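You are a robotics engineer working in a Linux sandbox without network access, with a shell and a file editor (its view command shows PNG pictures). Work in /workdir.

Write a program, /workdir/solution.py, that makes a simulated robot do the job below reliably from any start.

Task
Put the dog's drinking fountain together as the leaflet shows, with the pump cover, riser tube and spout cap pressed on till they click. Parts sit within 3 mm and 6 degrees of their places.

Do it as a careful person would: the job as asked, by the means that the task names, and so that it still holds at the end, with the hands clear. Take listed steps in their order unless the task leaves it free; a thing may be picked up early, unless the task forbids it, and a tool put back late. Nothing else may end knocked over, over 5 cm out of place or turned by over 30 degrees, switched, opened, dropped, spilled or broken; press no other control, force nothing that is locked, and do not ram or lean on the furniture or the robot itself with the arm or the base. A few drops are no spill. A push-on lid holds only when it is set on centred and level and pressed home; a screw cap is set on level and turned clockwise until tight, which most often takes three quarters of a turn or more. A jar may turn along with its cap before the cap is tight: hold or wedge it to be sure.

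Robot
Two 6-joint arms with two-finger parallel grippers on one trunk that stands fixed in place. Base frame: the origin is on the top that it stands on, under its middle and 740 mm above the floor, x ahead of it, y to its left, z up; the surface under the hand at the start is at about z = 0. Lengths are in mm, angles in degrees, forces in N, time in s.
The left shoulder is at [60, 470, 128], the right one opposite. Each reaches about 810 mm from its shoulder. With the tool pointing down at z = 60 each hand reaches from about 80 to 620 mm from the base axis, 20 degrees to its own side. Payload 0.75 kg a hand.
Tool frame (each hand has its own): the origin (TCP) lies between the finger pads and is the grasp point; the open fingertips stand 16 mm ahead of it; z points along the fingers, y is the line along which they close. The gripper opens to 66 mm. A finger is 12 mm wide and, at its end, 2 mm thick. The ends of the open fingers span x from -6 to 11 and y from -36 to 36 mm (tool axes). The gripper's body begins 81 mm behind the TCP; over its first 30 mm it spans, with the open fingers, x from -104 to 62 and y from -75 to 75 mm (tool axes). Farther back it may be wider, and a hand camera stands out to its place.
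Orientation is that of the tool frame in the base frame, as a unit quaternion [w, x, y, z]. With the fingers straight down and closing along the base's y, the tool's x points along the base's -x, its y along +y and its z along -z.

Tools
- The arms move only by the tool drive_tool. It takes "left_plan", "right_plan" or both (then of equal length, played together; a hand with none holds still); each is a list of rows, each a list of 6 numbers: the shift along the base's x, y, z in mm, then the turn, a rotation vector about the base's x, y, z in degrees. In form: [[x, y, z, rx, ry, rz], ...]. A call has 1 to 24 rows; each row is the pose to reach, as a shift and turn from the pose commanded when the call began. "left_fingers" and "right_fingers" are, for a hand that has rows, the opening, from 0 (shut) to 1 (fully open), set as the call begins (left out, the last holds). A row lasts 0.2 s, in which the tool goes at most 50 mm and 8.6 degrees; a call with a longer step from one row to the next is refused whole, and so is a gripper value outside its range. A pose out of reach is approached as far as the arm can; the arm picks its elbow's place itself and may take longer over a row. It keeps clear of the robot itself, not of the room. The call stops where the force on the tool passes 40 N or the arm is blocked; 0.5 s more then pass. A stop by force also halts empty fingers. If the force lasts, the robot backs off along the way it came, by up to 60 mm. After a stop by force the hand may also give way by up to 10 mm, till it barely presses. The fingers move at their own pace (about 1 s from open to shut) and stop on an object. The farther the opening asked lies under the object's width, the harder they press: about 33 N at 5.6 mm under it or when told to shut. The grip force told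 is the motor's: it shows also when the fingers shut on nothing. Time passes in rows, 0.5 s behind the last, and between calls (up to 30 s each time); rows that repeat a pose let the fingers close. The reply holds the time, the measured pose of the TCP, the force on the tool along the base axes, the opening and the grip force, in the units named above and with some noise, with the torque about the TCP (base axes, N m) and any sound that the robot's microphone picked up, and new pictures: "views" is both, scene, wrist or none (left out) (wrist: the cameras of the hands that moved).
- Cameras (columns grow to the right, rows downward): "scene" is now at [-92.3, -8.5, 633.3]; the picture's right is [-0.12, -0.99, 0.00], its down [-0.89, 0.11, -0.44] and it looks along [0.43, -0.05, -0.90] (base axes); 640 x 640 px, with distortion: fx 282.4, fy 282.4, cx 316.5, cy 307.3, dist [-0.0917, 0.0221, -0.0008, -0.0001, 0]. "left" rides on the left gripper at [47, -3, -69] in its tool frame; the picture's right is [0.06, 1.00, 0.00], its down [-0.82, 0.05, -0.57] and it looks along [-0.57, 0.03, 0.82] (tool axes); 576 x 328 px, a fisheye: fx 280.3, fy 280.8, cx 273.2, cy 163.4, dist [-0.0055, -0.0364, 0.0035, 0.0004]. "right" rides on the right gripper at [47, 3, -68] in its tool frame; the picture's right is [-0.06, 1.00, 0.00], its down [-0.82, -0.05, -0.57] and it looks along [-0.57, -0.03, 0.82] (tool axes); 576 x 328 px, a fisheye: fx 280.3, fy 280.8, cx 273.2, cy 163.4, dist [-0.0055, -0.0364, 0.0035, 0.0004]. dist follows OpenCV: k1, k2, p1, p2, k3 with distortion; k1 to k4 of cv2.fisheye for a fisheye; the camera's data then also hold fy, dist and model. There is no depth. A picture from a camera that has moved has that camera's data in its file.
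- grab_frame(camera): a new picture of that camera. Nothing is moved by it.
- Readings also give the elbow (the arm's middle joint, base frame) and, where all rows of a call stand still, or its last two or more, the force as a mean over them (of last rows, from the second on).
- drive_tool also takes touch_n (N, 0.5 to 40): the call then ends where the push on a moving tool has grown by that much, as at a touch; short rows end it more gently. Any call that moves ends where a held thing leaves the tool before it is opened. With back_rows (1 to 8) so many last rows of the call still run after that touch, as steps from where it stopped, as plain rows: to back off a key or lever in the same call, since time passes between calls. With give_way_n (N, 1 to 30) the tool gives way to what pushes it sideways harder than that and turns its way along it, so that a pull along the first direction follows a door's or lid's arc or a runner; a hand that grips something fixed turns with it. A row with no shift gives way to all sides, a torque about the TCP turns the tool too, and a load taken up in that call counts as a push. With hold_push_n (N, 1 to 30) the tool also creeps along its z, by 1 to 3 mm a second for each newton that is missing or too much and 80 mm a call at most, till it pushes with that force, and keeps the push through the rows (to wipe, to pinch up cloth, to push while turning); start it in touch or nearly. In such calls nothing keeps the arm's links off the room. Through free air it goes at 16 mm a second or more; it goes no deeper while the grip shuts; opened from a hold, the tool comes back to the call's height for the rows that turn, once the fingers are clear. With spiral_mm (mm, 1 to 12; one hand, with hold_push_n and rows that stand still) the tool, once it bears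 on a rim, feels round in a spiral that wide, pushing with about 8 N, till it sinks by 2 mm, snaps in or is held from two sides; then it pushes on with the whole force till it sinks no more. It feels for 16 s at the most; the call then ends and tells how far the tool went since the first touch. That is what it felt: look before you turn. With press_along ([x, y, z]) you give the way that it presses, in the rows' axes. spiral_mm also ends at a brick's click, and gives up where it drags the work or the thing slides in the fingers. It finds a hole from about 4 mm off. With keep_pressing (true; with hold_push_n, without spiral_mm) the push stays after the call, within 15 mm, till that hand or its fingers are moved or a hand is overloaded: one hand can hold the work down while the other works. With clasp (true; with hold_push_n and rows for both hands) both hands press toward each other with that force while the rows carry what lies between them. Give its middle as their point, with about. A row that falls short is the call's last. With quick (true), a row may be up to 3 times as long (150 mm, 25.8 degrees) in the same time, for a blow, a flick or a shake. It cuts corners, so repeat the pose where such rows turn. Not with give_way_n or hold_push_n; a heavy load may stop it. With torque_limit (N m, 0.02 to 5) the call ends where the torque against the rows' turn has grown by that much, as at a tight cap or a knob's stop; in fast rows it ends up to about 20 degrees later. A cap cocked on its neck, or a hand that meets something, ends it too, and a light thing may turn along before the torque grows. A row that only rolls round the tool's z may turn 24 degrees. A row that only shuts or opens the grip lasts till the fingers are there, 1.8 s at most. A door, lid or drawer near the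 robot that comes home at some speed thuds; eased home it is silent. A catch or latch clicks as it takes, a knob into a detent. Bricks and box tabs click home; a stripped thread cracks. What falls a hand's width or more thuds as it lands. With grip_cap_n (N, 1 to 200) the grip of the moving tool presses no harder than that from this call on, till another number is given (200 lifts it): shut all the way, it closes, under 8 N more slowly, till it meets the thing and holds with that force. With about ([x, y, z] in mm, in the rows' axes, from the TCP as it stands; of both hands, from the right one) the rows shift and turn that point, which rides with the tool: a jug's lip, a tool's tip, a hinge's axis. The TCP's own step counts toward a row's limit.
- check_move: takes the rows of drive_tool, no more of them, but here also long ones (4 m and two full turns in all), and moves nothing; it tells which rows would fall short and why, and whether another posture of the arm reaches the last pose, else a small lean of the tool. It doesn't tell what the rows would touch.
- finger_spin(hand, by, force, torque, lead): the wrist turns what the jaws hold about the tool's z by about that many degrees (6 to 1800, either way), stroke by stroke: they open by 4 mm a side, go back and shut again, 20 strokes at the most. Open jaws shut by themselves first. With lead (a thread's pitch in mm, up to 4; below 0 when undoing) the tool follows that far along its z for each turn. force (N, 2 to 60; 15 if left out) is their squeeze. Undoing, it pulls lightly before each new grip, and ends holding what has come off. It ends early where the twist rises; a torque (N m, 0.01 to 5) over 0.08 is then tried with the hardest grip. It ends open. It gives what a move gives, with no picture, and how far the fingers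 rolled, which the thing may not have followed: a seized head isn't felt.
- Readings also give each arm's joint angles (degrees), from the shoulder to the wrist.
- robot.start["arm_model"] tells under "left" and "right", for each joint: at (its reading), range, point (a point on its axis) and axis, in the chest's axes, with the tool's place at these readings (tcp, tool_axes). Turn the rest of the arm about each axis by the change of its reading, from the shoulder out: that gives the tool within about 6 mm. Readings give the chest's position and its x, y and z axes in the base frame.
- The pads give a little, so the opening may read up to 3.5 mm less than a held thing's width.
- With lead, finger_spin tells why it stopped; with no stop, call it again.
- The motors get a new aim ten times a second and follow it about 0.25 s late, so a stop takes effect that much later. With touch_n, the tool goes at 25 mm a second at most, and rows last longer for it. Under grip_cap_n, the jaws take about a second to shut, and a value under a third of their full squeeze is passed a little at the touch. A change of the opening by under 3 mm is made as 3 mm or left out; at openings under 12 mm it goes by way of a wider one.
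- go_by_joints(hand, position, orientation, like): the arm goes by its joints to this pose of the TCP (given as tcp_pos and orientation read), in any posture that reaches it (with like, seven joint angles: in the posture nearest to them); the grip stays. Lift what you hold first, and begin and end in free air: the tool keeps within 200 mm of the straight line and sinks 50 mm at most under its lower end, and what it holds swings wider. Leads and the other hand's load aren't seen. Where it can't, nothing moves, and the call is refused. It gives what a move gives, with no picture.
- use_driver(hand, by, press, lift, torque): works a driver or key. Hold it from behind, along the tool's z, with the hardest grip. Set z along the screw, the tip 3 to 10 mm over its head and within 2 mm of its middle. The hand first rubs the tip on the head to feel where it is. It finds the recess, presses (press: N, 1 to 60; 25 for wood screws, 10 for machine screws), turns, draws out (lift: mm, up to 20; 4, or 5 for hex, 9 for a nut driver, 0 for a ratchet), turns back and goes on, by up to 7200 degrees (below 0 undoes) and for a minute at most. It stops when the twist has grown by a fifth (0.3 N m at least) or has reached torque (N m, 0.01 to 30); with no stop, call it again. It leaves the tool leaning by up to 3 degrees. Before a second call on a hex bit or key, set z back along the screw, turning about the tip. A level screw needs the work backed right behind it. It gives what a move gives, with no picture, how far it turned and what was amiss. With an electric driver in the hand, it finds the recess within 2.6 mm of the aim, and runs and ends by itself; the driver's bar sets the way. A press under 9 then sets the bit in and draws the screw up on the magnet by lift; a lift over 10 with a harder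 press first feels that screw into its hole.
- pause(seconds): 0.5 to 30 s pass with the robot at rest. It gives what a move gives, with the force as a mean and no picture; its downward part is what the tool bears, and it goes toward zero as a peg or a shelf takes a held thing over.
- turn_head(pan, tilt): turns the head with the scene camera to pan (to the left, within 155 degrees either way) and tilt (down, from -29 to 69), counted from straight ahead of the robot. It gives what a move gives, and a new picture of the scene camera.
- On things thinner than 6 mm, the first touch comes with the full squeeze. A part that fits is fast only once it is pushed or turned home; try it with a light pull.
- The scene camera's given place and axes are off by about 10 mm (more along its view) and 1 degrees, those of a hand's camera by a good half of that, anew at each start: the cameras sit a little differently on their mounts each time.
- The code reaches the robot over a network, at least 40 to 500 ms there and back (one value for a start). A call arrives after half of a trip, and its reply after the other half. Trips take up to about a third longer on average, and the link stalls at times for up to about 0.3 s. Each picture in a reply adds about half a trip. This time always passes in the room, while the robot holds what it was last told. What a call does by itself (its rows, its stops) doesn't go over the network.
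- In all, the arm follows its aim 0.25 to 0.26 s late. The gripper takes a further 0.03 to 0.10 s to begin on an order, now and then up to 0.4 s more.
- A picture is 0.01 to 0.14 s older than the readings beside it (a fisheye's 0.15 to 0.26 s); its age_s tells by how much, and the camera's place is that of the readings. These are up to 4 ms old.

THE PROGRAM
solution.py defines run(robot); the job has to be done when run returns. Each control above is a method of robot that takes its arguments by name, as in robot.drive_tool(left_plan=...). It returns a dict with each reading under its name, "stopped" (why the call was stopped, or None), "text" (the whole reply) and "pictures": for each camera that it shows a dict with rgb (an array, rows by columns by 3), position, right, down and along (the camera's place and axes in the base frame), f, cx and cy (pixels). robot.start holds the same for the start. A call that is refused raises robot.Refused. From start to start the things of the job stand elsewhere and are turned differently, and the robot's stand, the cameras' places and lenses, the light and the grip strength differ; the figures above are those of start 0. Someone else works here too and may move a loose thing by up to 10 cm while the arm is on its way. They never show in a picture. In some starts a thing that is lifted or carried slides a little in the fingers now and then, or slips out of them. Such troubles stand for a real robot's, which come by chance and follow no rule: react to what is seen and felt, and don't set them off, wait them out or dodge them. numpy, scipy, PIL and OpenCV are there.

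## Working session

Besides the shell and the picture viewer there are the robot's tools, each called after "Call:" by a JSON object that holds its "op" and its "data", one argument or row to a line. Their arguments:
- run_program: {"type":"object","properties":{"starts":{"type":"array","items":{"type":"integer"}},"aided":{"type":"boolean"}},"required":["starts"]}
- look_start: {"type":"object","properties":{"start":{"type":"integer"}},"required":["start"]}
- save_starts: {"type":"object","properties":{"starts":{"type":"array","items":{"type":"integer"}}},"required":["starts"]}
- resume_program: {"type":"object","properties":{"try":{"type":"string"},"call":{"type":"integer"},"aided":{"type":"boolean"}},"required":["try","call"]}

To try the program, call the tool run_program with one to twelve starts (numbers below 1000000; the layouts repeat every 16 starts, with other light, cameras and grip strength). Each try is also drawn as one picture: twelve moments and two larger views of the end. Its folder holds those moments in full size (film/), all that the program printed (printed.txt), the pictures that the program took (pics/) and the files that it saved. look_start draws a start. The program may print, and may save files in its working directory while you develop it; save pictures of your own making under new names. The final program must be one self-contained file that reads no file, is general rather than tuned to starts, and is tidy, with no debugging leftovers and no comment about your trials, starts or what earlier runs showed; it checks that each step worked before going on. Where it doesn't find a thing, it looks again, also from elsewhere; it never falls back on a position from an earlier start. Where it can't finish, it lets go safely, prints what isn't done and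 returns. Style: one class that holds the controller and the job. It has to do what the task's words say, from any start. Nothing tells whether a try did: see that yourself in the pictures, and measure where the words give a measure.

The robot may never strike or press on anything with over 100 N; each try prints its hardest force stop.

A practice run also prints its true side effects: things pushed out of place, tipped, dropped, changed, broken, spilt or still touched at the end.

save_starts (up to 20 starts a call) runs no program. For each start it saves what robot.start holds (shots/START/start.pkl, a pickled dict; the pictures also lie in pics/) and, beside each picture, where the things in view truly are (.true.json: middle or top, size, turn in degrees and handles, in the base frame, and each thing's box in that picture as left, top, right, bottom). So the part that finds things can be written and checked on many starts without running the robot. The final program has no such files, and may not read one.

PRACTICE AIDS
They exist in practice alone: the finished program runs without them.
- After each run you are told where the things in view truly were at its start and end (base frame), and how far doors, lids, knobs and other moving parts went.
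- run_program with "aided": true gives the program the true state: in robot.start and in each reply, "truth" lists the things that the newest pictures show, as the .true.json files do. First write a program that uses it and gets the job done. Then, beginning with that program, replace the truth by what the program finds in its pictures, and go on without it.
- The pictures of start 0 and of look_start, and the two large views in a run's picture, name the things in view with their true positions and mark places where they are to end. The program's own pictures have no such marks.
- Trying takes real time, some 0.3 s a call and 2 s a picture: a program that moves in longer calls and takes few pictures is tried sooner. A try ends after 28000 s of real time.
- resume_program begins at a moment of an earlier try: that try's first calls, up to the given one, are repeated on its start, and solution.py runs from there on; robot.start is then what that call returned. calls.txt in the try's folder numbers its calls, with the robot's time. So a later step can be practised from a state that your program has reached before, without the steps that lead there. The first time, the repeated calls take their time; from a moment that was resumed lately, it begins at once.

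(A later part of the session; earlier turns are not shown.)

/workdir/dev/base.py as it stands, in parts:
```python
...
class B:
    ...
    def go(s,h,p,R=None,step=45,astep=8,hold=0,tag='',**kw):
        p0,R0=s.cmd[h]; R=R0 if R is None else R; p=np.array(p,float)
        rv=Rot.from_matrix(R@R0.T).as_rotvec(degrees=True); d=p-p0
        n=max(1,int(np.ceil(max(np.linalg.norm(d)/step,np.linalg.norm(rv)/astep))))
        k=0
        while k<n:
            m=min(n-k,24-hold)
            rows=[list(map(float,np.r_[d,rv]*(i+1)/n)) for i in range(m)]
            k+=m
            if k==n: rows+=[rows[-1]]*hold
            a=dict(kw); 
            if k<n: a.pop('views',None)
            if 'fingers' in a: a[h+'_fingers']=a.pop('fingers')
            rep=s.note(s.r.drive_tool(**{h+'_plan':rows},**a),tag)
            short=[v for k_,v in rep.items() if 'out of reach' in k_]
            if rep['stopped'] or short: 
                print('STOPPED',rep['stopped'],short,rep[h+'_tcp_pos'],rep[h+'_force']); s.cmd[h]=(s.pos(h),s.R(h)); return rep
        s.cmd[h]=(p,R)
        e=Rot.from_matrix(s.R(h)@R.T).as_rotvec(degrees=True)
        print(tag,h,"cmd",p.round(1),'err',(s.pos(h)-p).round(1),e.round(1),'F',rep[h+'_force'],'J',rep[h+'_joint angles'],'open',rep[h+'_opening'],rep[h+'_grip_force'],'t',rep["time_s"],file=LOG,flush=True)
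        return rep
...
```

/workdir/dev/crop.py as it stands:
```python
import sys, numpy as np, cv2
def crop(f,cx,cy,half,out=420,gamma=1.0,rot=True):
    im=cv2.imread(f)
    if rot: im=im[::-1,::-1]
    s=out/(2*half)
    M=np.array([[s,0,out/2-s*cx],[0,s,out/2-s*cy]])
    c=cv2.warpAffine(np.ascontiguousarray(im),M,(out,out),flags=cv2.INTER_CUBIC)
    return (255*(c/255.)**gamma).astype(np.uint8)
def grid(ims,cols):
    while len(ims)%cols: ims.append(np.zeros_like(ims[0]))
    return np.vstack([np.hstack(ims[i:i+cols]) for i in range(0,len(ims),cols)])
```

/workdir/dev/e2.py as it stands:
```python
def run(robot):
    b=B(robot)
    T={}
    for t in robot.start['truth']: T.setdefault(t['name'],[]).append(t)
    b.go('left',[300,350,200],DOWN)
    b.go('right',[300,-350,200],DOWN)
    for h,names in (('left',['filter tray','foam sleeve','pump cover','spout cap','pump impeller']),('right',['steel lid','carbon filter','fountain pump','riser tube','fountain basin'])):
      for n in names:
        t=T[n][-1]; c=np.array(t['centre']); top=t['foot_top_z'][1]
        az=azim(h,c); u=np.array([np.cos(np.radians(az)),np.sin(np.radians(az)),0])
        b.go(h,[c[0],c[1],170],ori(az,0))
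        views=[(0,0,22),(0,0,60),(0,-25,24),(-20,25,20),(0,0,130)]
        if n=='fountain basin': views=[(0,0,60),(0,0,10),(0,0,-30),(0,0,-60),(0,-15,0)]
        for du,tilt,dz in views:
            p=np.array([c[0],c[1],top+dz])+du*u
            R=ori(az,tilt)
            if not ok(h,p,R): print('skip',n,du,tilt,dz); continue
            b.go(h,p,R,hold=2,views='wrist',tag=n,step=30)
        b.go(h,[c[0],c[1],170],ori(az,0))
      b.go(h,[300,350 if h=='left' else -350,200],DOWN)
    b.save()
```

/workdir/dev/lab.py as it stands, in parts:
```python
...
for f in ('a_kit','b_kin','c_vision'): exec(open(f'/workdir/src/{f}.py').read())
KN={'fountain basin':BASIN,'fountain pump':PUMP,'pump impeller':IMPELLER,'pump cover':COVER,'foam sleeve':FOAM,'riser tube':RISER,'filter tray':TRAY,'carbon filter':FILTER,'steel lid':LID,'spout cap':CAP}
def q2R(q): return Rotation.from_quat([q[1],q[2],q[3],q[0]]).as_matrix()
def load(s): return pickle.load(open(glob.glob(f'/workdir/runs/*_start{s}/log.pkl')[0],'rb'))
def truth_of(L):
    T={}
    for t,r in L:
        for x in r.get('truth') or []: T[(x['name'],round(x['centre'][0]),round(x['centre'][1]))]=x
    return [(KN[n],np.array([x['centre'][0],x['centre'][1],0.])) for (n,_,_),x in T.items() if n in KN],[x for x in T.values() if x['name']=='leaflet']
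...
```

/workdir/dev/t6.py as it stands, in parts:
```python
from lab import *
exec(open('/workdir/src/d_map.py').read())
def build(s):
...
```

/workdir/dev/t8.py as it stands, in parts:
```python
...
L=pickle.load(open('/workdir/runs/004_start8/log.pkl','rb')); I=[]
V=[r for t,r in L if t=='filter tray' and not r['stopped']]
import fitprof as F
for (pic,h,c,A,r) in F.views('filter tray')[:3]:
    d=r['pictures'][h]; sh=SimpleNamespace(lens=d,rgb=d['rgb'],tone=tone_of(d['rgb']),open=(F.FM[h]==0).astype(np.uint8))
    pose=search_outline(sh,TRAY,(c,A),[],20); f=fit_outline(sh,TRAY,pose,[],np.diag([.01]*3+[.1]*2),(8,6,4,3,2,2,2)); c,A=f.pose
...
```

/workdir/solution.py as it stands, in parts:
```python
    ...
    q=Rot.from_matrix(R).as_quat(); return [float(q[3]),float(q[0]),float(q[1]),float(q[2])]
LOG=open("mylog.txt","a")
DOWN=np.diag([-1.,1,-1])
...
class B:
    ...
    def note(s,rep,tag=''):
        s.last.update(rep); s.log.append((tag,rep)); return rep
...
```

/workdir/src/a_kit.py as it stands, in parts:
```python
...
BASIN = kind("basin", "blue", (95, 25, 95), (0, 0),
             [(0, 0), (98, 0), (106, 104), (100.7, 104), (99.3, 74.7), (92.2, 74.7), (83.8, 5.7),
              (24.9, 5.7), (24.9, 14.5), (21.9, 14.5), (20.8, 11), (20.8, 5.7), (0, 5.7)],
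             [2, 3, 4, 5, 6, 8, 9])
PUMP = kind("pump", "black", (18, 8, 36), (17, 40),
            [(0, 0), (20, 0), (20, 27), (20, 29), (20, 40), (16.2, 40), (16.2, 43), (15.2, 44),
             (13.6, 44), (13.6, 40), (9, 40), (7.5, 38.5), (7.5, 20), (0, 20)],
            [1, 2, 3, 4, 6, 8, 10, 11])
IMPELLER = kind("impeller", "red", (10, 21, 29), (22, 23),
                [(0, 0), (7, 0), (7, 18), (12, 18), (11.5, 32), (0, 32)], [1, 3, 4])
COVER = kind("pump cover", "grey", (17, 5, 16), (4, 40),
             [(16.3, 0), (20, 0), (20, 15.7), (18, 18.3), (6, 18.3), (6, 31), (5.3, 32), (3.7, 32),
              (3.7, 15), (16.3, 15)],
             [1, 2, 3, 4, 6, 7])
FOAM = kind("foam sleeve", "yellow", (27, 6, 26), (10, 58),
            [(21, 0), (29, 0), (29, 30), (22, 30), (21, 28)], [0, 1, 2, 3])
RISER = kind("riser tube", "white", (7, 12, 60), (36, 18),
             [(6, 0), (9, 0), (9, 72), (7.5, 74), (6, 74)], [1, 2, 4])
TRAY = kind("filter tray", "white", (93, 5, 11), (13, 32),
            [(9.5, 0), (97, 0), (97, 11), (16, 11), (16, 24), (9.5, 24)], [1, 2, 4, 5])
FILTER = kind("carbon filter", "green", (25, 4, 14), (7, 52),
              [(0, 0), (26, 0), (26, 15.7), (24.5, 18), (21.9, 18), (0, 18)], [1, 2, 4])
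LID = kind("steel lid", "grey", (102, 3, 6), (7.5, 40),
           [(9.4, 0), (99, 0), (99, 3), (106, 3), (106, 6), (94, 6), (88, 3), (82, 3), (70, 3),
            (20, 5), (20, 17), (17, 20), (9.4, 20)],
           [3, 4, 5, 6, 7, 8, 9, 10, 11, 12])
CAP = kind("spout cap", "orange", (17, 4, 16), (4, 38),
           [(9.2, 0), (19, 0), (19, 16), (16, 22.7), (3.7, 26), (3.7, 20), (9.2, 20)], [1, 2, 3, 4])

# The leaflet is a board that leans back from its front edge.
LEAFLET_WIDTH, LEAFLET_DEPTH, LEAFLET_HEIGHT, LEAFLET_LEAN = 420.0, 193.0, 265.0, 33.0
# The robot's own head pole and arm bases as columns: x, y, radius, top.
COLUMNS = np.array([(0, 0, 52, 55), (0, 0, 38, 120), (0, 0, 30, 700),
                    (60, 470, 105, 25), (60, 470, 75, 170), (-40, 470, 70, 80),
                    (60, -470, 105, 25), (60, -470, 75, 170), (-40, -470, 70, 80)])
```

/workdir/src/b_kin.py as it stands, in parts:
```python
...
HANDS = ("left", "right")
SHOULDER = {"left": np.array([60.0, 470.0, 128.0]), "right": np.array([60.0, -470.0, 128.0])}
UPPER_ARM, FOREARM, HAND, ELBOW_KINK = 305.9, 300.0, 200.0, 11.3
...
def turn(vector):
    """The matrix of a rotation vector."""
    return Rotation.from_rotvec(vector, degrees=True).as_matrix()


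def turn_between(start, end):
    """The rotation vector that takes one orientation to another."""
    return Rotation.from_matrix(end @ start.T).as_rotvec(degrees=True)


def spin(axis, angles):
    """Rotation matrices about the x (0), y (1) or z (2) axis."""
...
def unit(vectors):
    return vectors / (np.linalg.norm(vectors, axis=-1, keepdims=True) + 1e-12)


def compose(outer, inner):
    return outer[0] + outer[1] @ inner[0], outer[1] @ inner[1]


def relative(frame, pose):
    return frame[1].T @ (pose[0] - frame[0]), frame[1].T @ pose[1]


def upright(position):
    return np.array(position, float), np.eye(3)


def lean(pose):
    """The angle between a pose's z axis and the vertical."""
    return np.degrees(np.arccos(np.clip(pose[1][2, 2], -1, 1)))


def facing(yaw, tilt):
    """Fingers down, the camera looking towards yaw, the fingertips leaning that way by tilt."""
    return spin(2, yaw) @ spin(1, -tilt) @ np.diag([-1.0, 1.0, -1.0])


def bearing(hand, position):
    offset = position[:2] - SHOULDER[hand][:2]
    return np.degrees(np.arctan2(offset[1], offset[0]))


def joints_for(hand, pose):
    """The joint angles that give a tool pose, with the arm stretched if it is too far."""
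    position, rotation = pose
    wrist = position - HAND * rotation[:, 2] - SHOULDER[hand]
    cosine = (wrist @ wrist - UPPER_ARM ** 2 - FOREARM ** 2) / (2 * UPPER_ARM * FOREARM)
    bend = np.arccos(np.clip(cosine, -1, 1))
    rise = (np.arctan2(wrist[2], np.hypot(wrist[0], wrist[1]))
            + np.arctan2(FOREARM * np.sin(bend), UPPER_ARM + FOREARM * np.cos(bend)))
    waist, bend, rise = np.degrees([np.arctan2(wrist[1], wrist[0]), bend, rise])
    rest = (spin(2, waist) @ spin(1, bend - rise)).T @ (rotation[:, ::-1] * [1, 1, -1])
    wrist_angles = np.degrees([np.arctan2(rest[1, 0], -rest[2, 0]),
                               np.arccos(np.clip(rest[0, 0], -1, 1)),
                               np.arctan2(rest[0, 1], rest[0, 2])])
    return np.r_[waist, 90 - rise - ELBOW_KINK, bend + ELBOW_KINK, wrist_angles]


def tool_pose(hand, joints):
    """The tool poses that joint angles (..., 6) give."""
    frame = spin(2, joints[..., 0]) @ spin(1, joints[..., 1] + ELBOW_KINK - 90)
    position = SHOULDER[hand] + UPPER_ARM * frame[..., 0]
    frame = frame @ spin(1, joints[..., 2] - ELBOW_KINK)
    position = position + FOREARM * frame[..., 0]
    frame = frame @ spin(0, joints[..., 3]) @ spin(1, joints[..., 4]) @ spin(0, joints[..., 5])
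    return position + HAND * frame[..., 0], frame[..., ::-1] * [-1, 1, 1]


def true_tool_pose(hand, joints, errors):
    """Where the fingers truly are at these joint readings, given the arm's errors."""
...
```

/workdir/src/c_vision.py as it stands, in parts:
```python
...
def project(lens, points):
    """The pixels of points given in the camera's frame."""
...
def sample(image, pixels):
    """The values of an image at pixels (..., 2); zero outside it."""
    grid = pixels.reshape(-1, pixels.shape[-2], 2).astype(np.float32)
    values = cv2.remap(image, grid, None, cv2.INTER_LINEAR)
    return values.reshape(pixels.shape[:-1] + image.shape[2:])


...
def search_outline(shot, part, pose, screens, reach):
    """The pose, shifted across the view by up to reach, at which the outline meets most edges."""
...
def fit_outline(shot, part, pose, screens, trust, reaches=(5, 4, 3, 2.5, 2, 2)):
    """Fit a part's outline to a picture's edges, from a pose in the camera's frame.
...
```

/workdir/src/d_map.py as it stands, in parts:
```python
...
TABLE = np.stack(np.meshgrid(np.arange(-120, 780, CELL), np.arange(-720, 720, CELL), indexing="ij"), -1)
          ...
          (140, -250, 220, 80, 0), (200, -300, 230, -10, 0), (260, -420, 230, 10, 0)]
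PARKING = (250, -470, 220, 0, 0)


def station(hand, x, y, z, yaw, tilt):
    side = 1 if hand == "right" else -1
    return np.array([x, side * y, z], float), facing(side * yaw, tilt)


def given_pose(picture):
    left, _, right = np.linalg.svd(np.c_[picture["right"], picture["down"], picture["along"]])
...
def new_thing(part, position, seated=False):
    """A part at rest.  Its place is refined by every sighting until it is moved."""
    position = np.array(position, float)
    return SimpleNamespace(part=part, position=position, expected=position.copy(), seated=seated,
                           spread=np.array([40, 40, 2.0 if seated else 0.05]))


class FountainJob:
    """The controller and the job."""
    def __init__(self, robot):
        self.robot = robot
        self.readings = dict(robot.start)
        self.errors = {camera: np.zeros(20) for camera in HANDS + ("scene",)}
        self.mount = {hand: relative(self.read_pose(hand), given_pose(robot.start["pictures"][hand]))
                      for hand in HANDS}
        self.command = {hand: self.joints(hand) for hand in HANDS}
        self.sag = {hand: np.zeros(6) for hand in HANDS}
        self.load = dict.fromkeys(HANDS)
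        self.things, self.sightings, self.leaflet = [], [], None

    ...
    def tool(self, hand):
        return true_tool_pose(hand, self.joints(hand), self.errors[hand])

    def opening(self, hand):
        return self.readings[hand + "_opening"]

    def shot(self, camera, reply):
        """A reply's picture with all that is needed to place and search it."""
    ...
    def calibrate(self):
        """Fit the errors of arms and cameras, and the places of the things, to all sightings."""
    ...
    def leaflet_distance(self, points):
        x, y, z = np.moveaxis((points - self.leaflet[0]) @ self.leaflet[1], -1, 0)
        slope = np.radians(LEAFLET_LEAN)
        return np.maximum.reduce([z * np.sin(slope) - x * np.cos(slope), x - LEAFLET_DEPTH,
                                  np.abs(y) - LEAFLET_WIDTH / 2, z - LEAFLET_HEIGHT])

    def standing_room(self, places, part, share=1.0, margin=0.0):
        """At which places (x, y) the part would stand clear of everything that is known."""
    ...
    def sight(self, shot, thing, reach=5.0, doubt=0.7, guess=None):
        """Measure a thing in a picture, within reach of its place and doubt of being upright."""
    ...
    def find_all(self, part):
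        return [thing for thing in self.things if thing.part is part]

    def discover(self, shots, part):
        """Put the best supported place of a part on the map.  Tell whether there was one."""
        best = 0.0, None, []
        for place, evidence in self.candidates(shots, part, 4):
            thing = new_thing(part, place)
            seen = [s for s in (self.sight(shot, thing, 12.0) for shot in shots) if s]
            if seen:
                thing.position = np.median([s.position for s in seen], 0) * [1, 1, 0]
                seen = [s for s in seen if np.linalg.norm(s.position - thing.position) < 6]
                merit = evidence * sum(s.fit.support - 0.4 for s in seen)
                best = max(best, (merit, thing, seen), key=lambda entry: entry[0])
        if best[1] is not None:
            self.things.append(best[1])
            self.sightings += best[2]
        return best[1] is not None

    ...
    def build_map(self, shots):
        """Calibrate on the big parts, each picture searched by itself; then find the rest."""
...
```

View /workdir/pics/a.png

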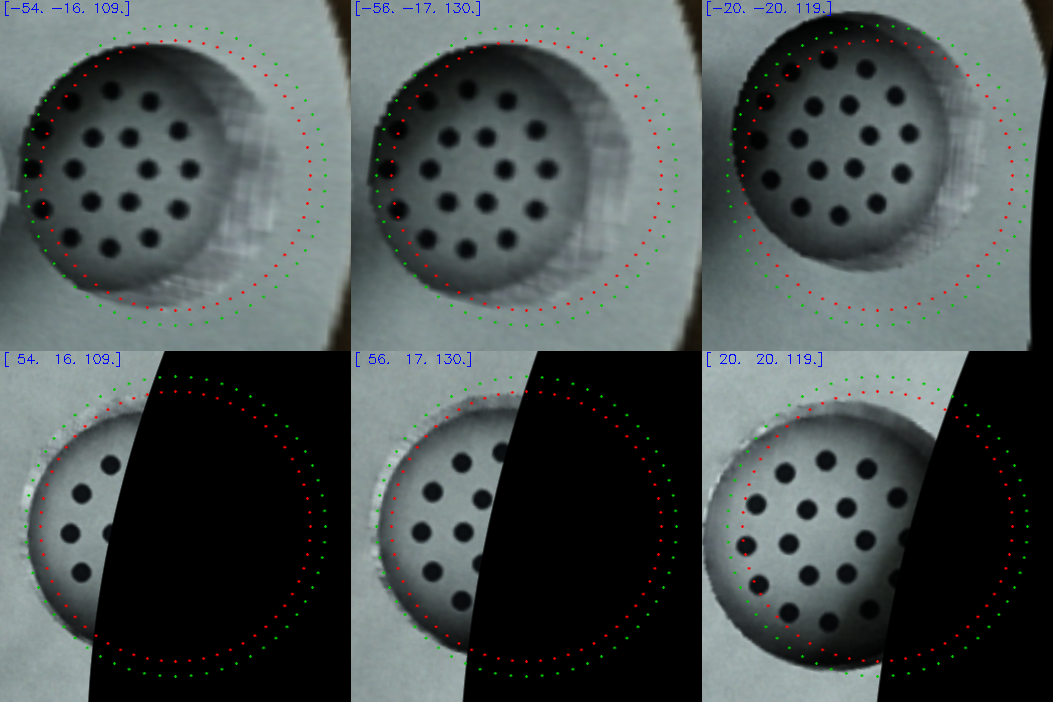

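```bash
cd /workdir/src; python3 - <<'E'
s=open('b_kin.py').read()
a=s.index('def joints_for'); b=s.index('def tool_pose')
s=s[:a]+'''def joints_for(hand, pose):
    """The joint angles (..., 6) that give tool poses, with the arm stretched if too far."""
    position, rotation = pose
    x, y, z = np.moveaxis(position - HAND * rotation[..., 2] - SHOULDER[hand], -1, 0)
    cosine = (x * x + y * y + z * z - UPPER_ARM ** 2 - FOREARM ** 2) / (2 * UPPER_ARM * FOREARM)
    bend = np.arccos(np.clip(cosine, -1, 1))
    rise = (np.arctan2(z, np.hypot(x, y))
            + np.arctan2(FOREARM * np.sin(bend), UPPER_ARM + FOREARM * np.cos(bend)))
    waist, bend, rise = np.degrees([np.arctan2(y, x), bend, rise])
    rest = (spin(2, waist) @ spin(1, bend - rise)).swapaxes(-1, -2) @ (rotation[..., ::-1] * [1, 1, -1])
    wrist = np.degrees([np.arctan2(rest[..., 1, 0], -rest[..., 2, 0]),
                        np.arccos(np.clip(rest[..., 0, 0], -1, 1)),
                        np.arctan2(rest[..., 0, 1], rest[..., 0, 2])])
    return np.stack([waist, 90 - rise - ELBOW_KINK, bend + ELBOW_KINK, *wrist], -1)


def within_range(joints):
    return ((joints > JOINT_RANGE[0]) & (joints < JOINT_RANGE[1])).all(-1)


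'''+s[b:]
s=s.replace('''UP = np''','''JOINT_RANGE = np.array([(-160, -98, 34, -100, 12, -166), (160, 66, 170, 100, 122, 166)])
# Friction lets each joint trail its command by about PLAY; STIFFNESS is in N m a degree.
PLAY = np.array([0.15, 0.9, 0.75, 0.1, 0.3, 0.1])
STIFFNESS = np.array([0.75, 3.4, 2.9, 0.18, 0.65, 0.18])
UP = np''')
s=s.replace('''    offset = position[:2] - SHOULDER[hand][:2]
    return np.degrees(np.arctan2(offset[1], offset[0]))''','''    offset = position - SHOULDER[hand]
    return np.degrees(np.arctan2(offset[..., 1], offset[..., 0]))''')
s=s.replace("facing(yaw, tilt):\n","facing(yaw, tilt):\n",1).replace('spin(1, -tilt) @','spin(1, np.negative(tilt)) @')
s=s.replace('''def lean(pose)''','''def raised(pose, height):
    return pose[0] + height * UP, pose[1]


def lean(pose)''')
s+='''def hand_points(opening):
    """Points on the gripper's side that faces the table, in the tool frame."""
    points = [(x, y, -81) for x in (-30, 0, 35) for y in np.linspace(-75, 75, 9)]
    points += [(x, y, z) for x in (-55, -80, -104) for y in (-30, 0, 30) for z in (-81, -130)]
    points += [(x, y, -60) for x in (45, 62) for y in (-22, 0, 22)]
    points += [(x, y, -115) for x in (-30, 35) for y in (-75, 75)] + [(62, 0, -110)]
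    points += [(45 * np.cos(a), 45 * np.sin(a), z) for a in np.arange(8) * np.pi / 4
               for z in (-160, -225)]
    for tip, root in ((FINGER[1], FINGER[0]), (FINGER[3] + [0, 3, 0], FINGER[4] + [0, 12, 0])):
        edge = tip + np.outer(np.linspace(0, 1.5, 7), root - tip) + [0, opening / 2, 0]
        points += [*edge, *(edge * [1, -1, 1])]
    return np.array(points, float)


def grip_pose(part, place, yaw, tilt):
    """The tool poses that hold an upright part at this place."""
    rotation = facing(yaw, tilt)
    slant = np.radians(tilt)
    height = part.grip_height + 3 * np.cos(slant) + 4.7 * np.abs(np.sin(slant))
    return place + np.multiply.outer(height, UP) - rotation @ np.array([2.5, 0, 13]), rotation


'''
open('b_kin.py','w').write(s)
s=open('a_kit.py').read()
s=s.replace('''# The leaflet is''','''

def step(part, seat, depth, tilt, clicks=False):
    """A step of the leaflet: the height of the part's foot when seated, how far it slides in
    to get there, and how far the hand may tilt while it does."""
    return SimpleNamespace(part=part, seat=seat, depth=depth, tilt=tilt, clicks=clicks)


STEPS = [step(PUMP, 5.7, 9, 15), step(IMPELLER, 27.7, 18, 10), step(COVER, 45.7, 5, 10, True),
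         step(FOAM, 14.5, 50, 15), step(RISER, 64.0, 14, 10, True), step(TRAY, 74.7, 63, 35),
         step(FILTER, 77.7, 8, 15), step(FILTER, 77.7, 8, 15), step(LID, 101.0, 37, 20),
         step(CAP, 121.0, 17, 10, True)]
# The tray's pockets lie this far from its axis; the holes in their floors show where.
POCKET_OFFSET, POCKET_FLOOR = 55.0, 3.2
POCKET_HOLES = np.array([(radius * np.cos(a), radius * np.sin(a), 0) for radius, count in ((8, 6), (16.8, 12))
                         for a in np.arange(count) * 2 * np.pi / count])
# The leaflet is''').replace('[1, 2, 3, 4])\n\n\n\n','[1, 2, 3, 4])\n\n\n')
open('a_kit.py','w').write(s)
E
cat > e_motion.py <<'E'
    # ---- moving

    def joints_to(self, hand, pose):
        """The joint readings at which the fingers truly have this pose."""
        joints = wanted = joints_for(hand, pose)
        for _ in range(5):
            joints = joints + wanted - joints_for(hand, true_tool_pose(hand, joints, self.errors[hand]))
        return joints

    def drive(self, hand, commands, **options):
        """Command joint angles, row by row.  Tell whether all rows were played."""
        path = [self.command[hand]]
        for joints in commands:
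            start, end = tool_pose(hand, path[-1]), tool_pose(hand, joints)
            length = max(np.linalg.norm(end[0] - start[0]) / 44,
                         np.linalg.norm(turn_between(start[1], end[1])) / 7.2)
            path += list(np.linspace(path[-1], joints, int(length) + 2)[1:])
        for first in range(1, len(path), 18):
            start = tool_pose(hand, self.command[hand])
            positions, rotations = tool_pose(hand, np.array(path[first:first + 18]))
            rows = np.c_[positions - start[0], turn_between(start[1], rotations)]
            self.reply = self.robot.drive_tool(**{hand + "_plan": rows.tolist()}, **options)
            self.readings.update(self.reply)
            if self.reply["stopped"] or any("out of reach" in key for key in self.reply):
                self.command[hand] = self.joints(hand)
                return False
            self.command[hand] = path[first:first + 18][-1]
        return True

    def follow(self, hand, path, free=True):
        """Go along joint readings, with each joint's command ahead by what friction takes."""
        before, commands = self.joints(hand), []
        lead = np.clip(self.command[hand] - before - self.sag[hand], -PLAY, PLAY)
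        for joints in path:
            way = np.sign(joints - before) * (np.abs(joints - before) > 0.08 * PLAY + 0.02)
            lead = np.where(way != 0, way * np.maximum(way * lead, 0.6 * PLAY), lead)
            commands.append(joints + self.sag[hand] + lead)
            before = joints
        done = self.drive(hand, commands + commands[-1:] * (len(path) > 2))
        if done and free:
            lead = self.command[hand] - self.joints(hand) - self.sag[hand]
            self.sag[hand] = self.sag[hand] + lead - np.clip(lead, -PLAY, PLAY)
        return done

    def shares(self, start, end, pace):
        """How far along a move each row lies, eased at both ends."""
        length = max(np.linalg.norm(end[0] - start[0]) / pace,
                     np.linalg.norm(turn_between(start[1], end[1])) * 6 / pace)
        even = np.linspace(0, 1, int(1.3 * length) + 2)[1:]
        return 0.4 * even + 0.6 * (1 - np.cos(np.pi * even)) / 2

    def line(self, hand, pose, pace=30.0, free=True):
        """Move the fingers straight to a pose, by at most pace a row."""
        start = self.tool(hand)
        shares = self.shares(start, pose, pace)[:, None]
        poses = (start[0] + shares * (pose[0] - start[0]),
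                 turn(shares * turn_between(start[1], pose[1])) @ start[1])
        return self.follow(hand, self.joints_to(hand, poses), free)

    def swing(self, hand, pose):
        """Move to a pose with all joints turning evenly."""
        start, end = self.joints(hand), self.joints_to(hand, pose)
        pace = 40.0 if self.load[hand] is None else 28.0
        count = int(1.3 * max(np.abs(end - start).max() * 6,
                              np.linalg.norm(pose[0] - self.tool(hand)[0]) * 1.1) / pace) + 2
        even = np.linspace(0, 1, count)[1:, None]
        return self.follow(hand, start + (0.4 * even + 0.3 * (1 - np.cos(np.pi * even))) * (end - start))

    def settle(self, hand, pose, point, across=0.5, upward=1.5, tries=6):
        """Creep until a point that rides with the tool is where the pose puts it."""
        for _ in range(tries):
            miss = compose(self.tool(hand), upright(point))[0] - compose(pose, upright(point))[0]
            if np.hypot(miss[0], miss[1]) < across and abs(miss[2]) < upward:
                break
            self.line(hand, pose)

    def set_fingers(self, hand, opening, force=200.0):
        """Open to a width, or shut with a force, standing still."""
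        self.drive(hand, [self.command[hand]] * (2 if opening else 5), grip_cap_n=force,
                   **{hand + "_fingers": float(np.clip(opening / 66, 0, 1))})

    def look(self, hand):
        self.drive(hand, [self.command[hand]], views="wrist")
        return self.shot(hand, self.reply)

    def overview(self, pan=0.0, tilt=57.0):
        return self.shot("scene", self.robot.turn_head(pan=pan, tilt=tilt))

    # ---- planning

    def clearance(self, hand, joints, opening, load=None, over=None):
        """The least gap between arm and surroundings at each of these joint readings (n, 6).

        Things that stand under the place `over` are left out, except for the basin's wall.
        """
        position, rotation = true_tool_pose(hand, joints, self.errors[hand])
        points = hand_points(opening)
        if load is not None:
            rim = spin(2, np.arange(0, 360, 15))[:, :, 0] * load.part.radius
            points = np.vstack([points, np.vstack([rim, rim / 2]) @ load.pose[1].T + load.pose[0]])
        points = position[:, None] + points @ rotation.swapaxes(1, 2)
        wrist = position - HAND * rotation[..., 2]
        elbow = SHOULDER[hand] + UPPER_ARM * (
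            spin(2, joints[:, 0]) @ spin(1, joints[:, 1] + ELBOW_KINK - 90))[..., 0]
        forearm = wrist[:, None] + (elbow - wrist)[:, None] * np.linspace(0.15, 1, 6)[:, None]
        bulk = np.r_[np.zeros(points.shape[1]), np.full(6, 42.0)]
        points = np.concatenate([points, forearm], 1)
        rings = [(x, y, -1e3, radius + 5, top) for x, y, radius, top in COLUMNS]
        for thing in self.things:
            x, y, z = thing.position
            if thing.part is BASIN:
                rings += [(x, y, 99, BASIN.radius, BASIN.height), (x, y, 88, BASIN.radius, 75)]
            elif over is None or np.hypot(x - over[0], y - over[1]) > thing.part.radius:
                rings.append((x, y, -1e3, thing.part.radius, z + thing.part.height))
        gap = np.full(points.shape[:2], np.inf) if self.leaflet is None else self.leaflet_distance(points) - 8
        for x, y, inner, outer, top in rings:
            radius = np.hypot(points[..., 0] - x, points[..., 1] - y)
            aside, above = np.maximum(radius - outer, inner - radius), points[..., 2] - top
            gap = np.minimum(gap, np.where((aside > 0) & (above > 0), np.hypot(aside, above),
                                           np.maximum(aside, above)))
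        return (gap - bulk).min(1)

    def route(self, hand, start, goal, opening, load):
        """The lowest way from above one pose to above another: its clearance and its corners."""
        best = -np.inf, None
        floor = 45.0 + (16.0 if load is None else load.pose[0][2])
        for detour in (False, True):
            for height in np.arange(floor, 290, 15):
                corners = [self.highest(hand, pose, height) for pose in (start, goal)]
                joints = [self.joints_to(hand, pose) for pose in corners]
                if detour:
                    position, rotation = true_tool_pose(hand, np.mean(joints, 0), self.errors[hand])
                    inward = (position - SHOULDER[hand]) * [1, 1, 0]
                    position = position - unit(inward) * (np.linalg.norm(inward) - 340)
                    corners.insert(1, (np.r_[position[:2], height], rotation))
                    joints.insert(1, self.joints_to(hand, corners[1]))
                path = np.vstack([np.linspace(a, b, 30) for a, b in zip(joints, joints[1:])])
                gap = self.clearance(hand, path, opening, load).min()
                if gap > best[0] + 2 and within_range(np.array(joints[1:-1]).reshape(-1, 6)).all():
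                    best = gap, corners
                if best[0] > 22:
                    return best
        return best

    def highest(self, hand, pose, height):
        """The pose raised to this height, or as far towards it as the arm reaches."""
        lifts = np.linspace(0, max(height - pose[0][2], 0), 24)
        poses = pose[0] + np.outer(lifts, UP), np.tile(pose[1], (24, 1, 1))
        reached = np.logical_and.accumulate(within_range(self.joints_to(hand, poses)))
        return raised(pose, lifts[max(reached.sum() - 1, 0)])

    def travel(self, hand, pose):
        """Go up, across and down to a pose."""
        other = HANDS[hand == "left"]
        if not self.parked[other]:
            self.parked[other] = True
            self.go_over(other, station(other, *PARKING))
        self.parked[hand] = False
        self.go_over(hand, pose)

    def go_over(self, hand, pose):
        gap, corners = self.route(hand, self.tool(hand), pose, self.opening(hand), self.load[hand])
        if gap < 4:
            raise RuntimeError(f"the {hand} hand has no clear way")
        done = corners[0][0][2] < self.tool(hand)[0][2] + 3 or self.line(hand, corners[0])
        for corner in corners[1:]:
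            done = done and self.swing(hand, corner)
        if not (done and self.line(hand, pose)):
            raise RuntimeError(f"the {hand} hand was stopped on its way")

    def stances(self, hand, part, place, lift):
        """For each tilt of TILTS, the cost of the best way to hold a part at a place, and its yaw."""
        turns, tilts = [grid.ravel() for grid in np.meshgrid(np.arange(-160.0, 161, 10), TILTS)]
        yaws = bearing(hand, place) + turns
        pose = grip_pose(part, place, yaws, tilts)
        joints = self.joints_to(hand, pose)
        usable = within_range(joints) & within_range(self.joints_to(hand, raised(pose, lift)))
        gap = np.full(len(yaws), -1.0)
        if usable.any():
            gap[usable] = self.clearance(hand, joints[usable], min(part.width + 24, 66), over=place)
        cost = np.where(gap > 5, np.maximum(22 - gap, 0) ** 2 / 25 + (turns / 70) ** 2, np.inf)
        cost = cost.reshape(len(TILTS), -1)
        return cost.min(1), yaws.reshape(cost.shape)[np.arange(len(TILTS)), cost.argmin(1)]

    def carry_plan(self, part, source, target, hands, most_tilt, lift):
        """The cheapest way to take a part from one place to another in one hand."""
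        best = SimpleNamespace(cost=np.inf)
        for hand in hands:
            pick_cost, pick_yaw = self.stances(hand, part, source, lift_off(part))
            put_cost, put_yaw = self.stances(hand, part, target, lift)
            cost = np.where(np.abs(TILTS) <= most_tilt, pick_cost + put_cost + np.abs(TILTS) / 6, np.inf)
            i = cost.argmin()
            if cost[i] < best.cost:
                best = SimpleNamespace(cost=cost[i], hand=hand, tilt=TILTS[i], pick_yaw=pick_yaw[i],
                                       put_yaw=put_yaw[i], target=target, relay=False)
        return best

    def plan(self, thing, step, seat):
        """How to bring a thing to its seat: directly, or first to a handier spot on the table."""
        part = thing.part
        lift = max(BASIN.height - step.seat, step.depth) + 14
        best = self.carry_plan(part, thing.position, seat, HANDS, step.tilt, lift)
        if best.cost < RELAY_COST:
            return best
        places = TABLE[::4, ::4].reshape(-1, 2)
        self.things.remove(thing)
        places = np.insert(places[self.standing_room(places, part, margin=14)], 2, 0, axis=1)
        roomy = sum(self.standing_room(places[:, :2], part, margin=margin) for margin in (25, 40, 55, 70))
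        self.things.append(thing)
        far = np.array([np.linalg.norm(places - SHOULDER[hand], axis=1) for hand in HANDS])
        nearest = np.argmin([np.linalg.norm(thing.position - SHOULDER[hand]) for hand in HANDS])
        rank = (np.maximum(far[[nearest, 1]] - 470, 0).sum(0) / 15 - 1.5 * roomy
                + np.linalg.norm(places - thing.position, axis=1) / 150)
        for _ in range(8):
            spot = places[rank.argmin()]
            rank[np.linalg.norm(places - spot, axis=1) < 35] = np.inf
            first = self.carry_plan(part, thing.position, spot, HANDS, 50, lift_off(part))
            self.things.remove(thing)
            first.cost += RELAY_COST + self.carry_plan(part, spot, seat, HANDS, step.tilt, lift).cost
            self.things.append(thing)
            if first.cost < best.cost:
                best, first.relay = first, True
        if not np.isfinite(best.cost):
            raise RuntimeError(f"no hand can take the {part.name} to its place")
        return best

E
python3 - <<'E'
s=open('/workdir/src/d_map.py').read()
s=s.replace('''PARKING = (250, -470, 220, 0, 0)
''','''PARKING = (250, -470, 220, 0, 0)
TILTS = np.array([0.0, 5, 10, 15, 20, 25, 30, 35, 42, 50, -5, -10, -15, -20, -30])
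RELAY_COST = 4.0


def lift_off(part):
    """How far above its grip the open hand is clear of a part and has a good view of it."""
    return max(part.height - part.grip_height + 18, 40)
''')
s=s.replace("self.readings = dict(robot.start)","self.reply, self.readings = robot.start, dict(robot.start)")
s=s.replace("        self.load = dict.fromkeys(HANDS)\n","        self.load, self.parked = dict.fromkeys(HANDS), dict.fromkeys(HANDS, False)\n")
open('/workdir/src/d_map.py','w').write(s)
E
cat > /workdir/dev/t9.py <<'E'
from lab import *
exec(open('/workdir/src/d_map.py').read()+open('/workdir/src/e_motion.py').read())
for s in map(int,sys.argv[1:]):
    L=load(s); job=FountainJob(SimpleNamespace(start=L[0][1])); T,leaf=truth_of(L); job.things=[new_thing(k,p) for k,p in T]; l=leaf[0]
    job.leaflet=(np.array([*l['centre'][:2],0])+spin(2,l['yaw']+90)@[-96,0,0],spin(2,l['yaw']+90)); B=job.find_all(BASIN)[0].position; out=f'{s}: '; t0=time.time(); n=0
    for st in STEPS:
        th=[t for t in job.find_all(st.part) if not t.seated][0]; seat=B+[0,0,st.seat]
        if st.part is FILTER: seat=seat+spin(2,s*40+180*n)[:,0]*55; n+=1
        out+=' | '+st.part.name[-4:]
        for _ in range(3):
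            try: p=job.plan(th,st,seat)
            except RuntimeError: out+=' NONE'; break
            a=grip_pose(st.part,th.position,p.pick_yaw,p.tilt); b=grip_pose(st.part,p.target,p.put_yaw,p.tilt); job.things.remove(th)
            g,c=job.route(p.hand,raised(a,30),raised(b,30 if p.relay else st.depth+12),st.part.width,SimpleNamespace(part=st.part,pose=relative(a,upright(th.position))))
            out+=f" {p.hand[0].upper()}{p.tilt:.0f}"+(f"(c{p.cost:.0f})" if p.cost>7 else '')+(f"[g{g:.0f}]" if g<20 else '')+('*' if len(c)>2 else '')
            th=new_thing(st.part,p.target,not p.relay); job.things.append(th)
            if not p.relay: break
    print(out,round(time.time()-t0),flush=True)
E
cd /workdir/dev; export OMP_NUM_THREADS=1 OPENBLAS_NUM_THREADS=1; python3 t9.py $(seq 16 23) > /tmp/o1 2>&1 & python3 t9.py $(seq 24 31) > /tmp/o2 2>&1; wait; cat /tmp/o1 /tmp/o2
```

```text
Traceback (most recent call last):
  File "/workdir/dev/t9.py", line 11, in <module>
    try: p=job.plan(th,st,seat)
           ~~~~~~~~^^^^^^^^^^^^
  File "<string>", line 492, in plan
ValueError: The truth value of an array with more than one element is ambiguous. Use a.any() or a.all()
Traceback (most recent call last):
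  File "/workdir/dev/t9.py", line 11, in <module>
    try: p=job.plan(th,st,seat)
           ~~~~~~~~^^^^^^^^^^^^
  File "<string>", line 492, in plan
ValueError: The truth value of an array with more than one element is ambiguous. Use a.any() or a.all()
```

```bash
cd /workdir/src; python3 - <<'E'
s=open('e_motion.py').read()
s=s.replace("self.things.remove(thing)","self.forget(thing)")
open('e_motion.py','w').write(s)
s=open('d_map.py').read()
s=s.replace('''    def discover(''','''    def forget(self, thing):
        self.things = [other for other in self.things if other is not thing]

    def discover(''')
open('d_map.py','w').write(s)
E
cd /workdir/dev; sed -i 's/job.things.remove(th)/job.forget(th)/' t9.py; export OMP_NUM_THREADS=1 OPENBLAS_NUM_THREADS=1; python3 t9.py $(seq 16 23) > /tmp/o1 2>&1 & python3 t9.py $(seq 24 31) > /tmp/o2 2>&1; wait; cat /tmp/o1 /tmp/o2
```

```text
16:  | pump R30(c22)[g7] R5 | ller L5 | over R-10 | eeve L5 | tube R0 | tray L5 | lter R0* | lter R10(c8) |  lid R0 |  cap L5 5
17:  | pump L10 | ller R-10(c16)[g3]* | over L10 | eeve L10 | tube R5* | tray L15 | lter R0 | lter R10 |  lid R0 |  cap L0 R0 7
18:  | pump R5 | ller L42(c11)* R0 | over L0 R0 | eeve L15(c7) R0 | tube R0 | tray L30 | lter R10 | lter R0 |  lid R0 |  cap R10 9
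19:  | pump R5 | ller L10 | over L10 | eeve L10 | tube R0 | tray L15 | lter R10 | lter R0 |  lid R0 |  cap L0 R0 4
20:  | pump R5 | ller L0 R0 | over L20(c7) R0 | eeve L0 R0 | tube R0 | tray L20 | lter R5(c8) | lter R0 |  lid R0 |  cap L0 R0 10
21:  | pump R5[g20] | ller R0 | over L0 R0 | eeve L20(c14)[g15]* R0 | tube R0 | tray L20 | lter R0 | lter R0 |  lid R0 |  cap L0 R0 8
22:  | pump R5 | ller L5* R0 | over L15(c7) R0 | eeve L15(c7) R0 | tube R0 | tray L20 | lter R0 | lter R0 |  lid R0 |  cap L0 R0 8
23:  | pump L10(c8)* R5 | ller L0 R0 | over L10 | eeve R10(c8)[g0]* | tube R0 | tray L15 | lter R0 | lter R10 |  lid R0 |  cap L0 R0 9
24:  | pump R5 | ller L10 | over L10 | eeve L10 | tube R0 | tray L15 | lter R-10* | lter L0[g19]* |  lid R0 |  cap L0 R0 6
25:  | pump R5 | ller L5 R0 | over L0 R0 | eeve R5 | tube R10 | tray L25 | lter R10 | lter R10(c9) |  lid R0 |  cap L0 R0 10
26:  | pump L5 | ller R10* | over L0 | eeve L10* | tube R0 | tray L5* | lter R0 | lter R-10 |  lid R0 |  cap L5 5
27:  | pump L5 | ller L0 | over R10 | eeve L5 | tube R0 | tray L0 | lter R0 | lter R0 |  lid R0 |  cap L0 3
28:  | pump L0 R5 | ller L0 R0 | over R0 | eeve L0 R0 | tube R0 | tray L20 | lter R5[g17] | lter R0 |  lid R0 |  cap L-15(c7) R0 8
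29:  | pump L10 | ller L10 | over L10 | eeve L10 | tube R0* | tray L15 | lter L-5* | lter R20(c18) R0 |  lid R0 |  cap L-5 R0 6
30:  | pump R5 | ller R5 | over L30(c10)[g20] R5 | eeve R0 | tube R5 | tray L0 R0 | lter R5 | lter R0 |  lid R0 |  cap L0 R0 6
31:  | pump R10(c8) | ller L5 R-5 | over R10(c14) | eeve L15(c9) | tube R0 | tray L20 | lter R-5(c8)[g2]* | lter R10 |  lid R0 |  cap R0 10
```

```bash
cd /workdir/src; python3 - <<'E'
s=open('e_motion.py').read()
a=s.index('    def route('); b=s.index('    def highest')
s=s[:a]+'''    def route(self, hand, start, goal, opening, load):
        """The lowest way from above one pose to above another: its clearance and its corners."""
        def gaps(origins, ends):
            path = np.linspace(origins, ends, 28, axis=-2)
            return self.clearance(hand, path.reshape(-1, 6), opening, load).reshape(-1, 28).min(1)

        best = -np.inf, None
        for height in np.arange(45.0 + (16.0 if load is None else load.pose[0][2]), 290, 15):
            corners = [self.highest(hand, pose, height) for pose in (start, goal)]
            first, last = [self.joints_to(hand, pose) for pose in corners]
            gap = gaps(first, last)[0]
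            if gap > best[0] + 2:
                best = gap, corners
            if gap > 22:
                return best
        corners = [self.highest(hand, pose, 230) for pose in (start, goal)]
        first, last = [self.joints_to(hand, pose) for pose in corners]
        random = np.random.default_rng(0)
        positions, rotations = true_tool_pose(hand, first + random.random((300, 1)) * (last - first),
                                              self.errors[hand])
        positions = np.c_[positions[:, :2] + random.normal(0, 110, (300, 2)), random.uniform(130, 290, 300)]
        rotations = spin(2, random.normal(0, 30, 300)) @ rotations
        vias = self.joints_to(hand, (positions, rotations))
        length = np.linalg.norm(vias - first, axis=1) + np.linalg.norm(vias - last, axis=1)
        for i in np.argsort(length):
            if within_range(vias[i]) and best[0] <= 22:
                gap = gaps(np.array([first, last]), vias[i]).min()
                if gap > best[0] + 1:
                    best = gap, [corners[0], (positions[i], rotations[i]), corners[1]]
        return best

'''+s[b:]
open('e_motion.py','w').write(s)
E
cd /workdir/dev; export OMP_NUM_THREADS=1 OPENBLAS_NUM_THREADS=1; python3 t9.py $(seq 16 23) > /tmp/o1 2>&1 & python3 t9.py $(seq 24 31) > /tmp/o2 2>&1; wait; cat /tmp/o1 /tmp/o2 | tr '|' '\n' | grep -E "\[g|^[0-9]" | tr '\n' ' '
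```

```text
16:    pump R30(c22)[g7] R5  17:    ller R-10(c16)[g19]*  18:   19:   20:   21:    pump R5[g20]  22:   23:   24:    lter L0[g18]*  25:   26:   27:   28:    lter R5[g20]*  29:    lter L-5[g18]*  30:   31:   
```

```bash
cd /workdir/src; cat > f_job.py <<'E'
    # ---- handling a part

    def observe(self, shot, thing, reach=5.0):
        """Measure a thing in a new picture and refine the map by it.  Tell whether it is there."""
        seen = self.sight(shot, thing, reach)
        if seen is None:
            return False
        self.sightings.append(seen)
        self.calibrate()
        return True

    def measure_load(self, hand, shot):
        """Measure how the held part sits in the fingers."""
        load, mount = self.load[hand], self.mount[hand]
        guess, screens = relative(mount, load.pose), self.screens(shot, load)
        axes = np.zeros((5, 5))
        axes[:3, :3], axes[3:, 3:] = mount[1], load.pose[1][:2, :2].T @ np.eye(2)
        start = search_outline(shot, load.part, guess, screens, 4.0)
        loose = axes.T @ np.diag(np.array([4, 0.7, 4, 1.5, 4]) ** -2.0) @ axes
        fit = fit_outline(shot, load.part, start, screens, loose, (6, 5, 4, 3, 2.5, 2, 2))
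        if fit is not None:
            self.note("load", fit, relative(load.pose, compose(mount, fit.pose)))
            load.pose = compose(mount, fit.pose)
        return fit is not None

    def pick(self, thing, plan):
        hand, part = plan.hand, thing.part

        def grip():
            return grip_pose(part, thing.position, plan.pick_yaw, plan.tilt)

        self.set_fingers(hand, min(part.width + 24, 66))
        self.travel(hand, raised(grip(), lift_off(part)))
        if not self.observe(self.look(hand), thing):
            raise RuntimeError("not seen")
        for height in (20, 10, 4, 0):
            self.line(hand, raised(grip(), height), 12)
        self.settle(hand, grip(), (0, 0, 13), 0.8, 1.2)
        self.observe(self.look(hand), thing)
        self.settle(hand, grip(), (0, 0, 13), 0.8, 1.2)
        self.set_fingers(hand, 0, 3.0 if part is FOAM else 200.0)
        tool = self.tool(hand)
        position, rotation = relative(tool, (thing.position, spin(2, plan.pick_yaw)))
        self.note("grip", position, self.opening(hand))
        self.load[hand] = SimpleNamespace(part=part, pose=(position * [1, 0, 1], rotation))
        self.forget(thing)
        self.line(hand, raised(tool, 25), 10)
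        self.measure_load(hand, self.look(hand))

    def holding_pose(self, hand, place, plan):
        """The tool pose that stands the held part upright at a place."""
        position, rotation = self.load[hand].pose
        tool = facing(plan.put_yaw, plan.tilt)
        axis = tool @ rotation[:, 2]
        tool = turn(unit(np.cross(axis, UP)) * np.degrees(np.arccos(np.clip(axis[2], -1, 1)))) @ tool
        return place - tool @ position, tool

    def load_place(self, hand):
        return compose(self.tool(hand), self.load[hand].pose)[0]

    def lower(self, hand, pose, height):
        """Slide the held part down from this height above a pose.  Tell how far it stays above it."""
        for level in np.linspace(height, -3, int(height / 6) + 3)[1:]:
            self.line(hand, raised(pose, level), free=False)
            self.note("lower", level, self.tool(hand)[0] - pose[0])
            if self.tool(hand)[0][2] - pose[0][2] > level + 6:
                break
        return self.tool(hand)[0][2] - pose[0][2]

    def press(self, hand, pose):
        """Push straight down, harder and harder, until the part clicks."""
        foot = self.load[hand].pose[0]
        for force in (5, 10, 15, 20, 25, 30, 35):
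            joints = self.joints_to(hand, (np.r_[pose[0][:2], self.tool(hand)[0][2]], pose[1]))
            places = compose(tool_pose(hand, joints + np.vstack([np.zeros(6), np.eye(6)]) * 0.01), upright(foot))[0]
            levers = np.degrees(places[1:, 2] - places[0, 2]) / 10
            self.drive(hand, [joints + self.sag[hand] - force * levers / STIFFNESS] * 2)
            self.note("press", force, self.tool(hand)[0] - pose[0], turn_between(pose[1], self.tool(hand)[1]))
            if "click" in self.reply["text"]:
                break
        self.drive(hand, [self.joints(hand) + self.sag[hand]] * 2)

    def release(self, hand):
        part = self.load[hand].part
        self.set_fingers(hand, min(part.width + 12, 66))
        self.load[hand] = None
        self.line(hand, raised(self.tool(hand), lift_off(part)), 15)

    def put_down(self, plan):
        hand, part = plan.hand, self.load[plan.hand].part
        self.travel(hand, raised(self.holding_pose(hand, plan.target, plan), 25))
        self.measure_load(hand, self.look(hand))
        pose = self.holding_pose(hand, plan.target, plan)
        self.line(hand, raised(pose, 8), 10)
        self.lower(hand, pose, 8)
        thing = new_thing(part, self.load_place(hand) * [1, 1, 0])
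        self.release(hand)
        self.things.append(thing)
        self.observe(self.look(hand), thing)

    def seat_of(self, step):
        basin = self.find_all(BASIN)[0]
        seat = basin.position + step.seat * UP
        if step.part is FILTER:
            tray = self.find_all(TRAY)[0]
            pocket = self.pockets[sum(thing.seated for thing in self.find_all(FILTER))]
            return np.r_[tray.position[:2] + pocket, step.seat]
        return seat

    def find_pockets(self, shot, tray):
        eye, yaws = self.eye(shot), np.arange(0, 180, 0.25)
        holes = POCKET_HOLES + [POCKET_OFFSET, 0, POCKET_FLOOR]
        holes = np.vstack([holes, holes * [-1, 1, 1]])
        ring = np.array([(0, 0, 0), (3.8, 0, 0), (-3.8, 0, 0), (0, 3.8, 0), (0, -3.8, 0)])
        points = tray.position + (holes + ring[:, None])[:, None] @ spin(2, yaws).swapaxes(1, 2)
        pixels = project(shot.lens, (points - eye[0]) @ eye[1])
        values, shown = sample(shot.tone[..., 1].copy(), pixels), sample(shot.open, pixels).min(0)
        merit = (np.clip(values[1:].min(0) - values[0], 0, 40) * shown).sum(1)
        direction = spin(2, yaws[merit.argmax()])[:2, 0] * POCKET_OFFSET
        self.note("pockets", yaws[merit.argmax()], merit.max(), np.median(merit))
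        self.pockets = [direction, -direction]

    def insert(self, step, plan):
        hand, part = plan.hand, step.part

        def seated():
            return self.holding_pose(hand, self.seat_of(step), plan)

        self.travel(hand, raised(seated(), step.depth + 22))
        shot = self.look(hand)
        self.measure_load(hand, shot)
        for thing in self.things:
            if thing.seated or thing.part is BASIN:
                self.observe(shot, thing)
        for height in (14, 8, 4, 2):
            self.line(hand, raised(seated(), step.depth + height), 10)
            self.note("near", height, self.tool(hand)[0] - raised(seated(), step.depth + height)[0])
        self.settle(hand, raised(seated(), step.depth + 2), self.load[hand].pose[0])
        self.note("aimed", self.load_place(hand) - self.seat_of(step))
        self.look(hand)
        self.lower(hand, seated(), step.depth + 2)
        if step.clicks:
            self.press(hand, seated())
        self.note("down", self.load_place(hand) - self.seat_of(step))
        self.look(hand)
        thing = new_thing(part, self.seat_of(step), seated=True)
        self.release(hand)
        self.things.append(thing)
        shot = self.look(hand)
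        self.observe(shot, self.find_all(BASIN)[0])
        self.note("placed", self.observe(shot, thing), thing.position - thing.expected)
        if part is TRAY:
            self.find_pockets(shot, thing)

    def survey(self):
        shots = [self.shot(hand, self.robot.start) for hand in HANDS]
        for hand in HANDS:
            for numbers in SURVEY:
                self.swing(hand, station(hand, *numbers))
                shots.append(self.look(hand))
            self.swing(hand, station(hand, *PARKING))
            self.parked[hand] = True
        self.build_map(shots + [self.overview()])

    def run(self):
        self.survey()
        for step in STEPS:
            while True:
                thing = [t for t in self.find_all(step.part) if not t.seated][0]
                plan = self.plan(thing, step, self.seat_of(step))
                self.note("plan", step.part.name, plan)
                self.pick(thing, plan)
                if not plan.relay:
                    break
                self.put_down(plan)
            self.insert(step, plan)
        for hand in HANDS:
            self.travel(hand, station(hand, *PARKING))


def run(robot):
    FountainJob(robot).run()
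E
cat > z_dev.py <<'E'


# ======================================================================= development only
import pickle, traceback, time as _time
np.set_printoptions(suppress=True, precision=1, linewidth=220)
_LOG = open("mylog.txt", "a")
_CALLS = []


def _say(*a):
    print(f"[{len(_CALLS)}]", *[round(float(x), 2) if isinstance(x, (float, np.floating)) else x for x in a], file=_LOG, flush=True)


class _Recorder:
    def __init__(s, robot):
        s._r, s.start, s.Refused, s._t = robot, robot.start, robot.Refused, {}

    def __getattr__(s, name):
        def call(**kw):
            r = getattr(s._r, name)(**kw)
            _CALLS.append((name, kw, r))
            odd = {k: v for k, v in r.items() if not k.startswith(("left_", "right_", "chest", "head", "left joints", "right joints")) and k not in ("text", "time_s", "truth", "pictures") and v}
            if odd: _say("  !!", name, odd)
            for t in r.get("truth") or []:
                v = (*t["centre"][:2], t["foot_top_z"][0], t["tilt"]); old = s._t.setdefault(t["name"], [])
                if t["name"] in _NAMES and not any(np.abs(np.subtract(v, o)).max() < 0.6 for o in old):
                    if len(_CALLS) > 32: _say("     truth", t["name"], v)
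                    old.append(v); del old[:-(3 if "carbon" in t["name"] else 1)]
            return r
        return call


_NAMES = ('fountain basin', 'fountain pump', 'pump impeller', 'pump cover', 'foam sleeve', 'riser tube', 'filter tray', 'carbon filter', 'steel lid', 'spout cap')


def _note(self, tag, *a):
    if tag == "load": a = ("support", a[0].support, "share", a[0].share, "shift", a[1][0], "lean", np.degrees(a[1][1][:2, 2]))
    if tag == "plan": a = (a[0], a[1].hand, "tilt", a[1].tilt, "yaws", round(a[1].pick_yaw), round(a[1].put_yaw), "cost", a[1].cost, "relay" if a[1].relay else "", a[1].target)
    if tag in ("press", "lower", "down"): a += tuple(self.readings[h + "_force"] for h in HANDS if self.load[h])
    _say(tag, *a)


FountainJob.note = _note


def run(robot):
    rec = _Recorder(robot); job = FountainJob(rec); t0 = _time.process_time()
    try:
        job.run()
    except Exception:
        traceback.print_exc(file=_LOG); print(traceback.format_exc()[-300:])
    _say("cpu", _time.process_time() - t0, "time", job.readings["time_s"])
    pickle.dump((dict(robot.start), _CALLS), open("log.pkl", "wb"))
E
cat > /workdir/dev/build.sh <<'E'
#!/bin/bash
cd /workdir/src; cat [a-f]_*.py > ../solution.py
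[ "$1" = final ] || cat z_dev.py $1 >> ../solution.py
cd ..; python3 -c "import ast;ast.parse(open('solution.py').read())" && wc -l solution.py
E
chmod +x /workdir/dev/build.sh; /workdir/dev/build.sh
```

```text
1256 solution.py
```

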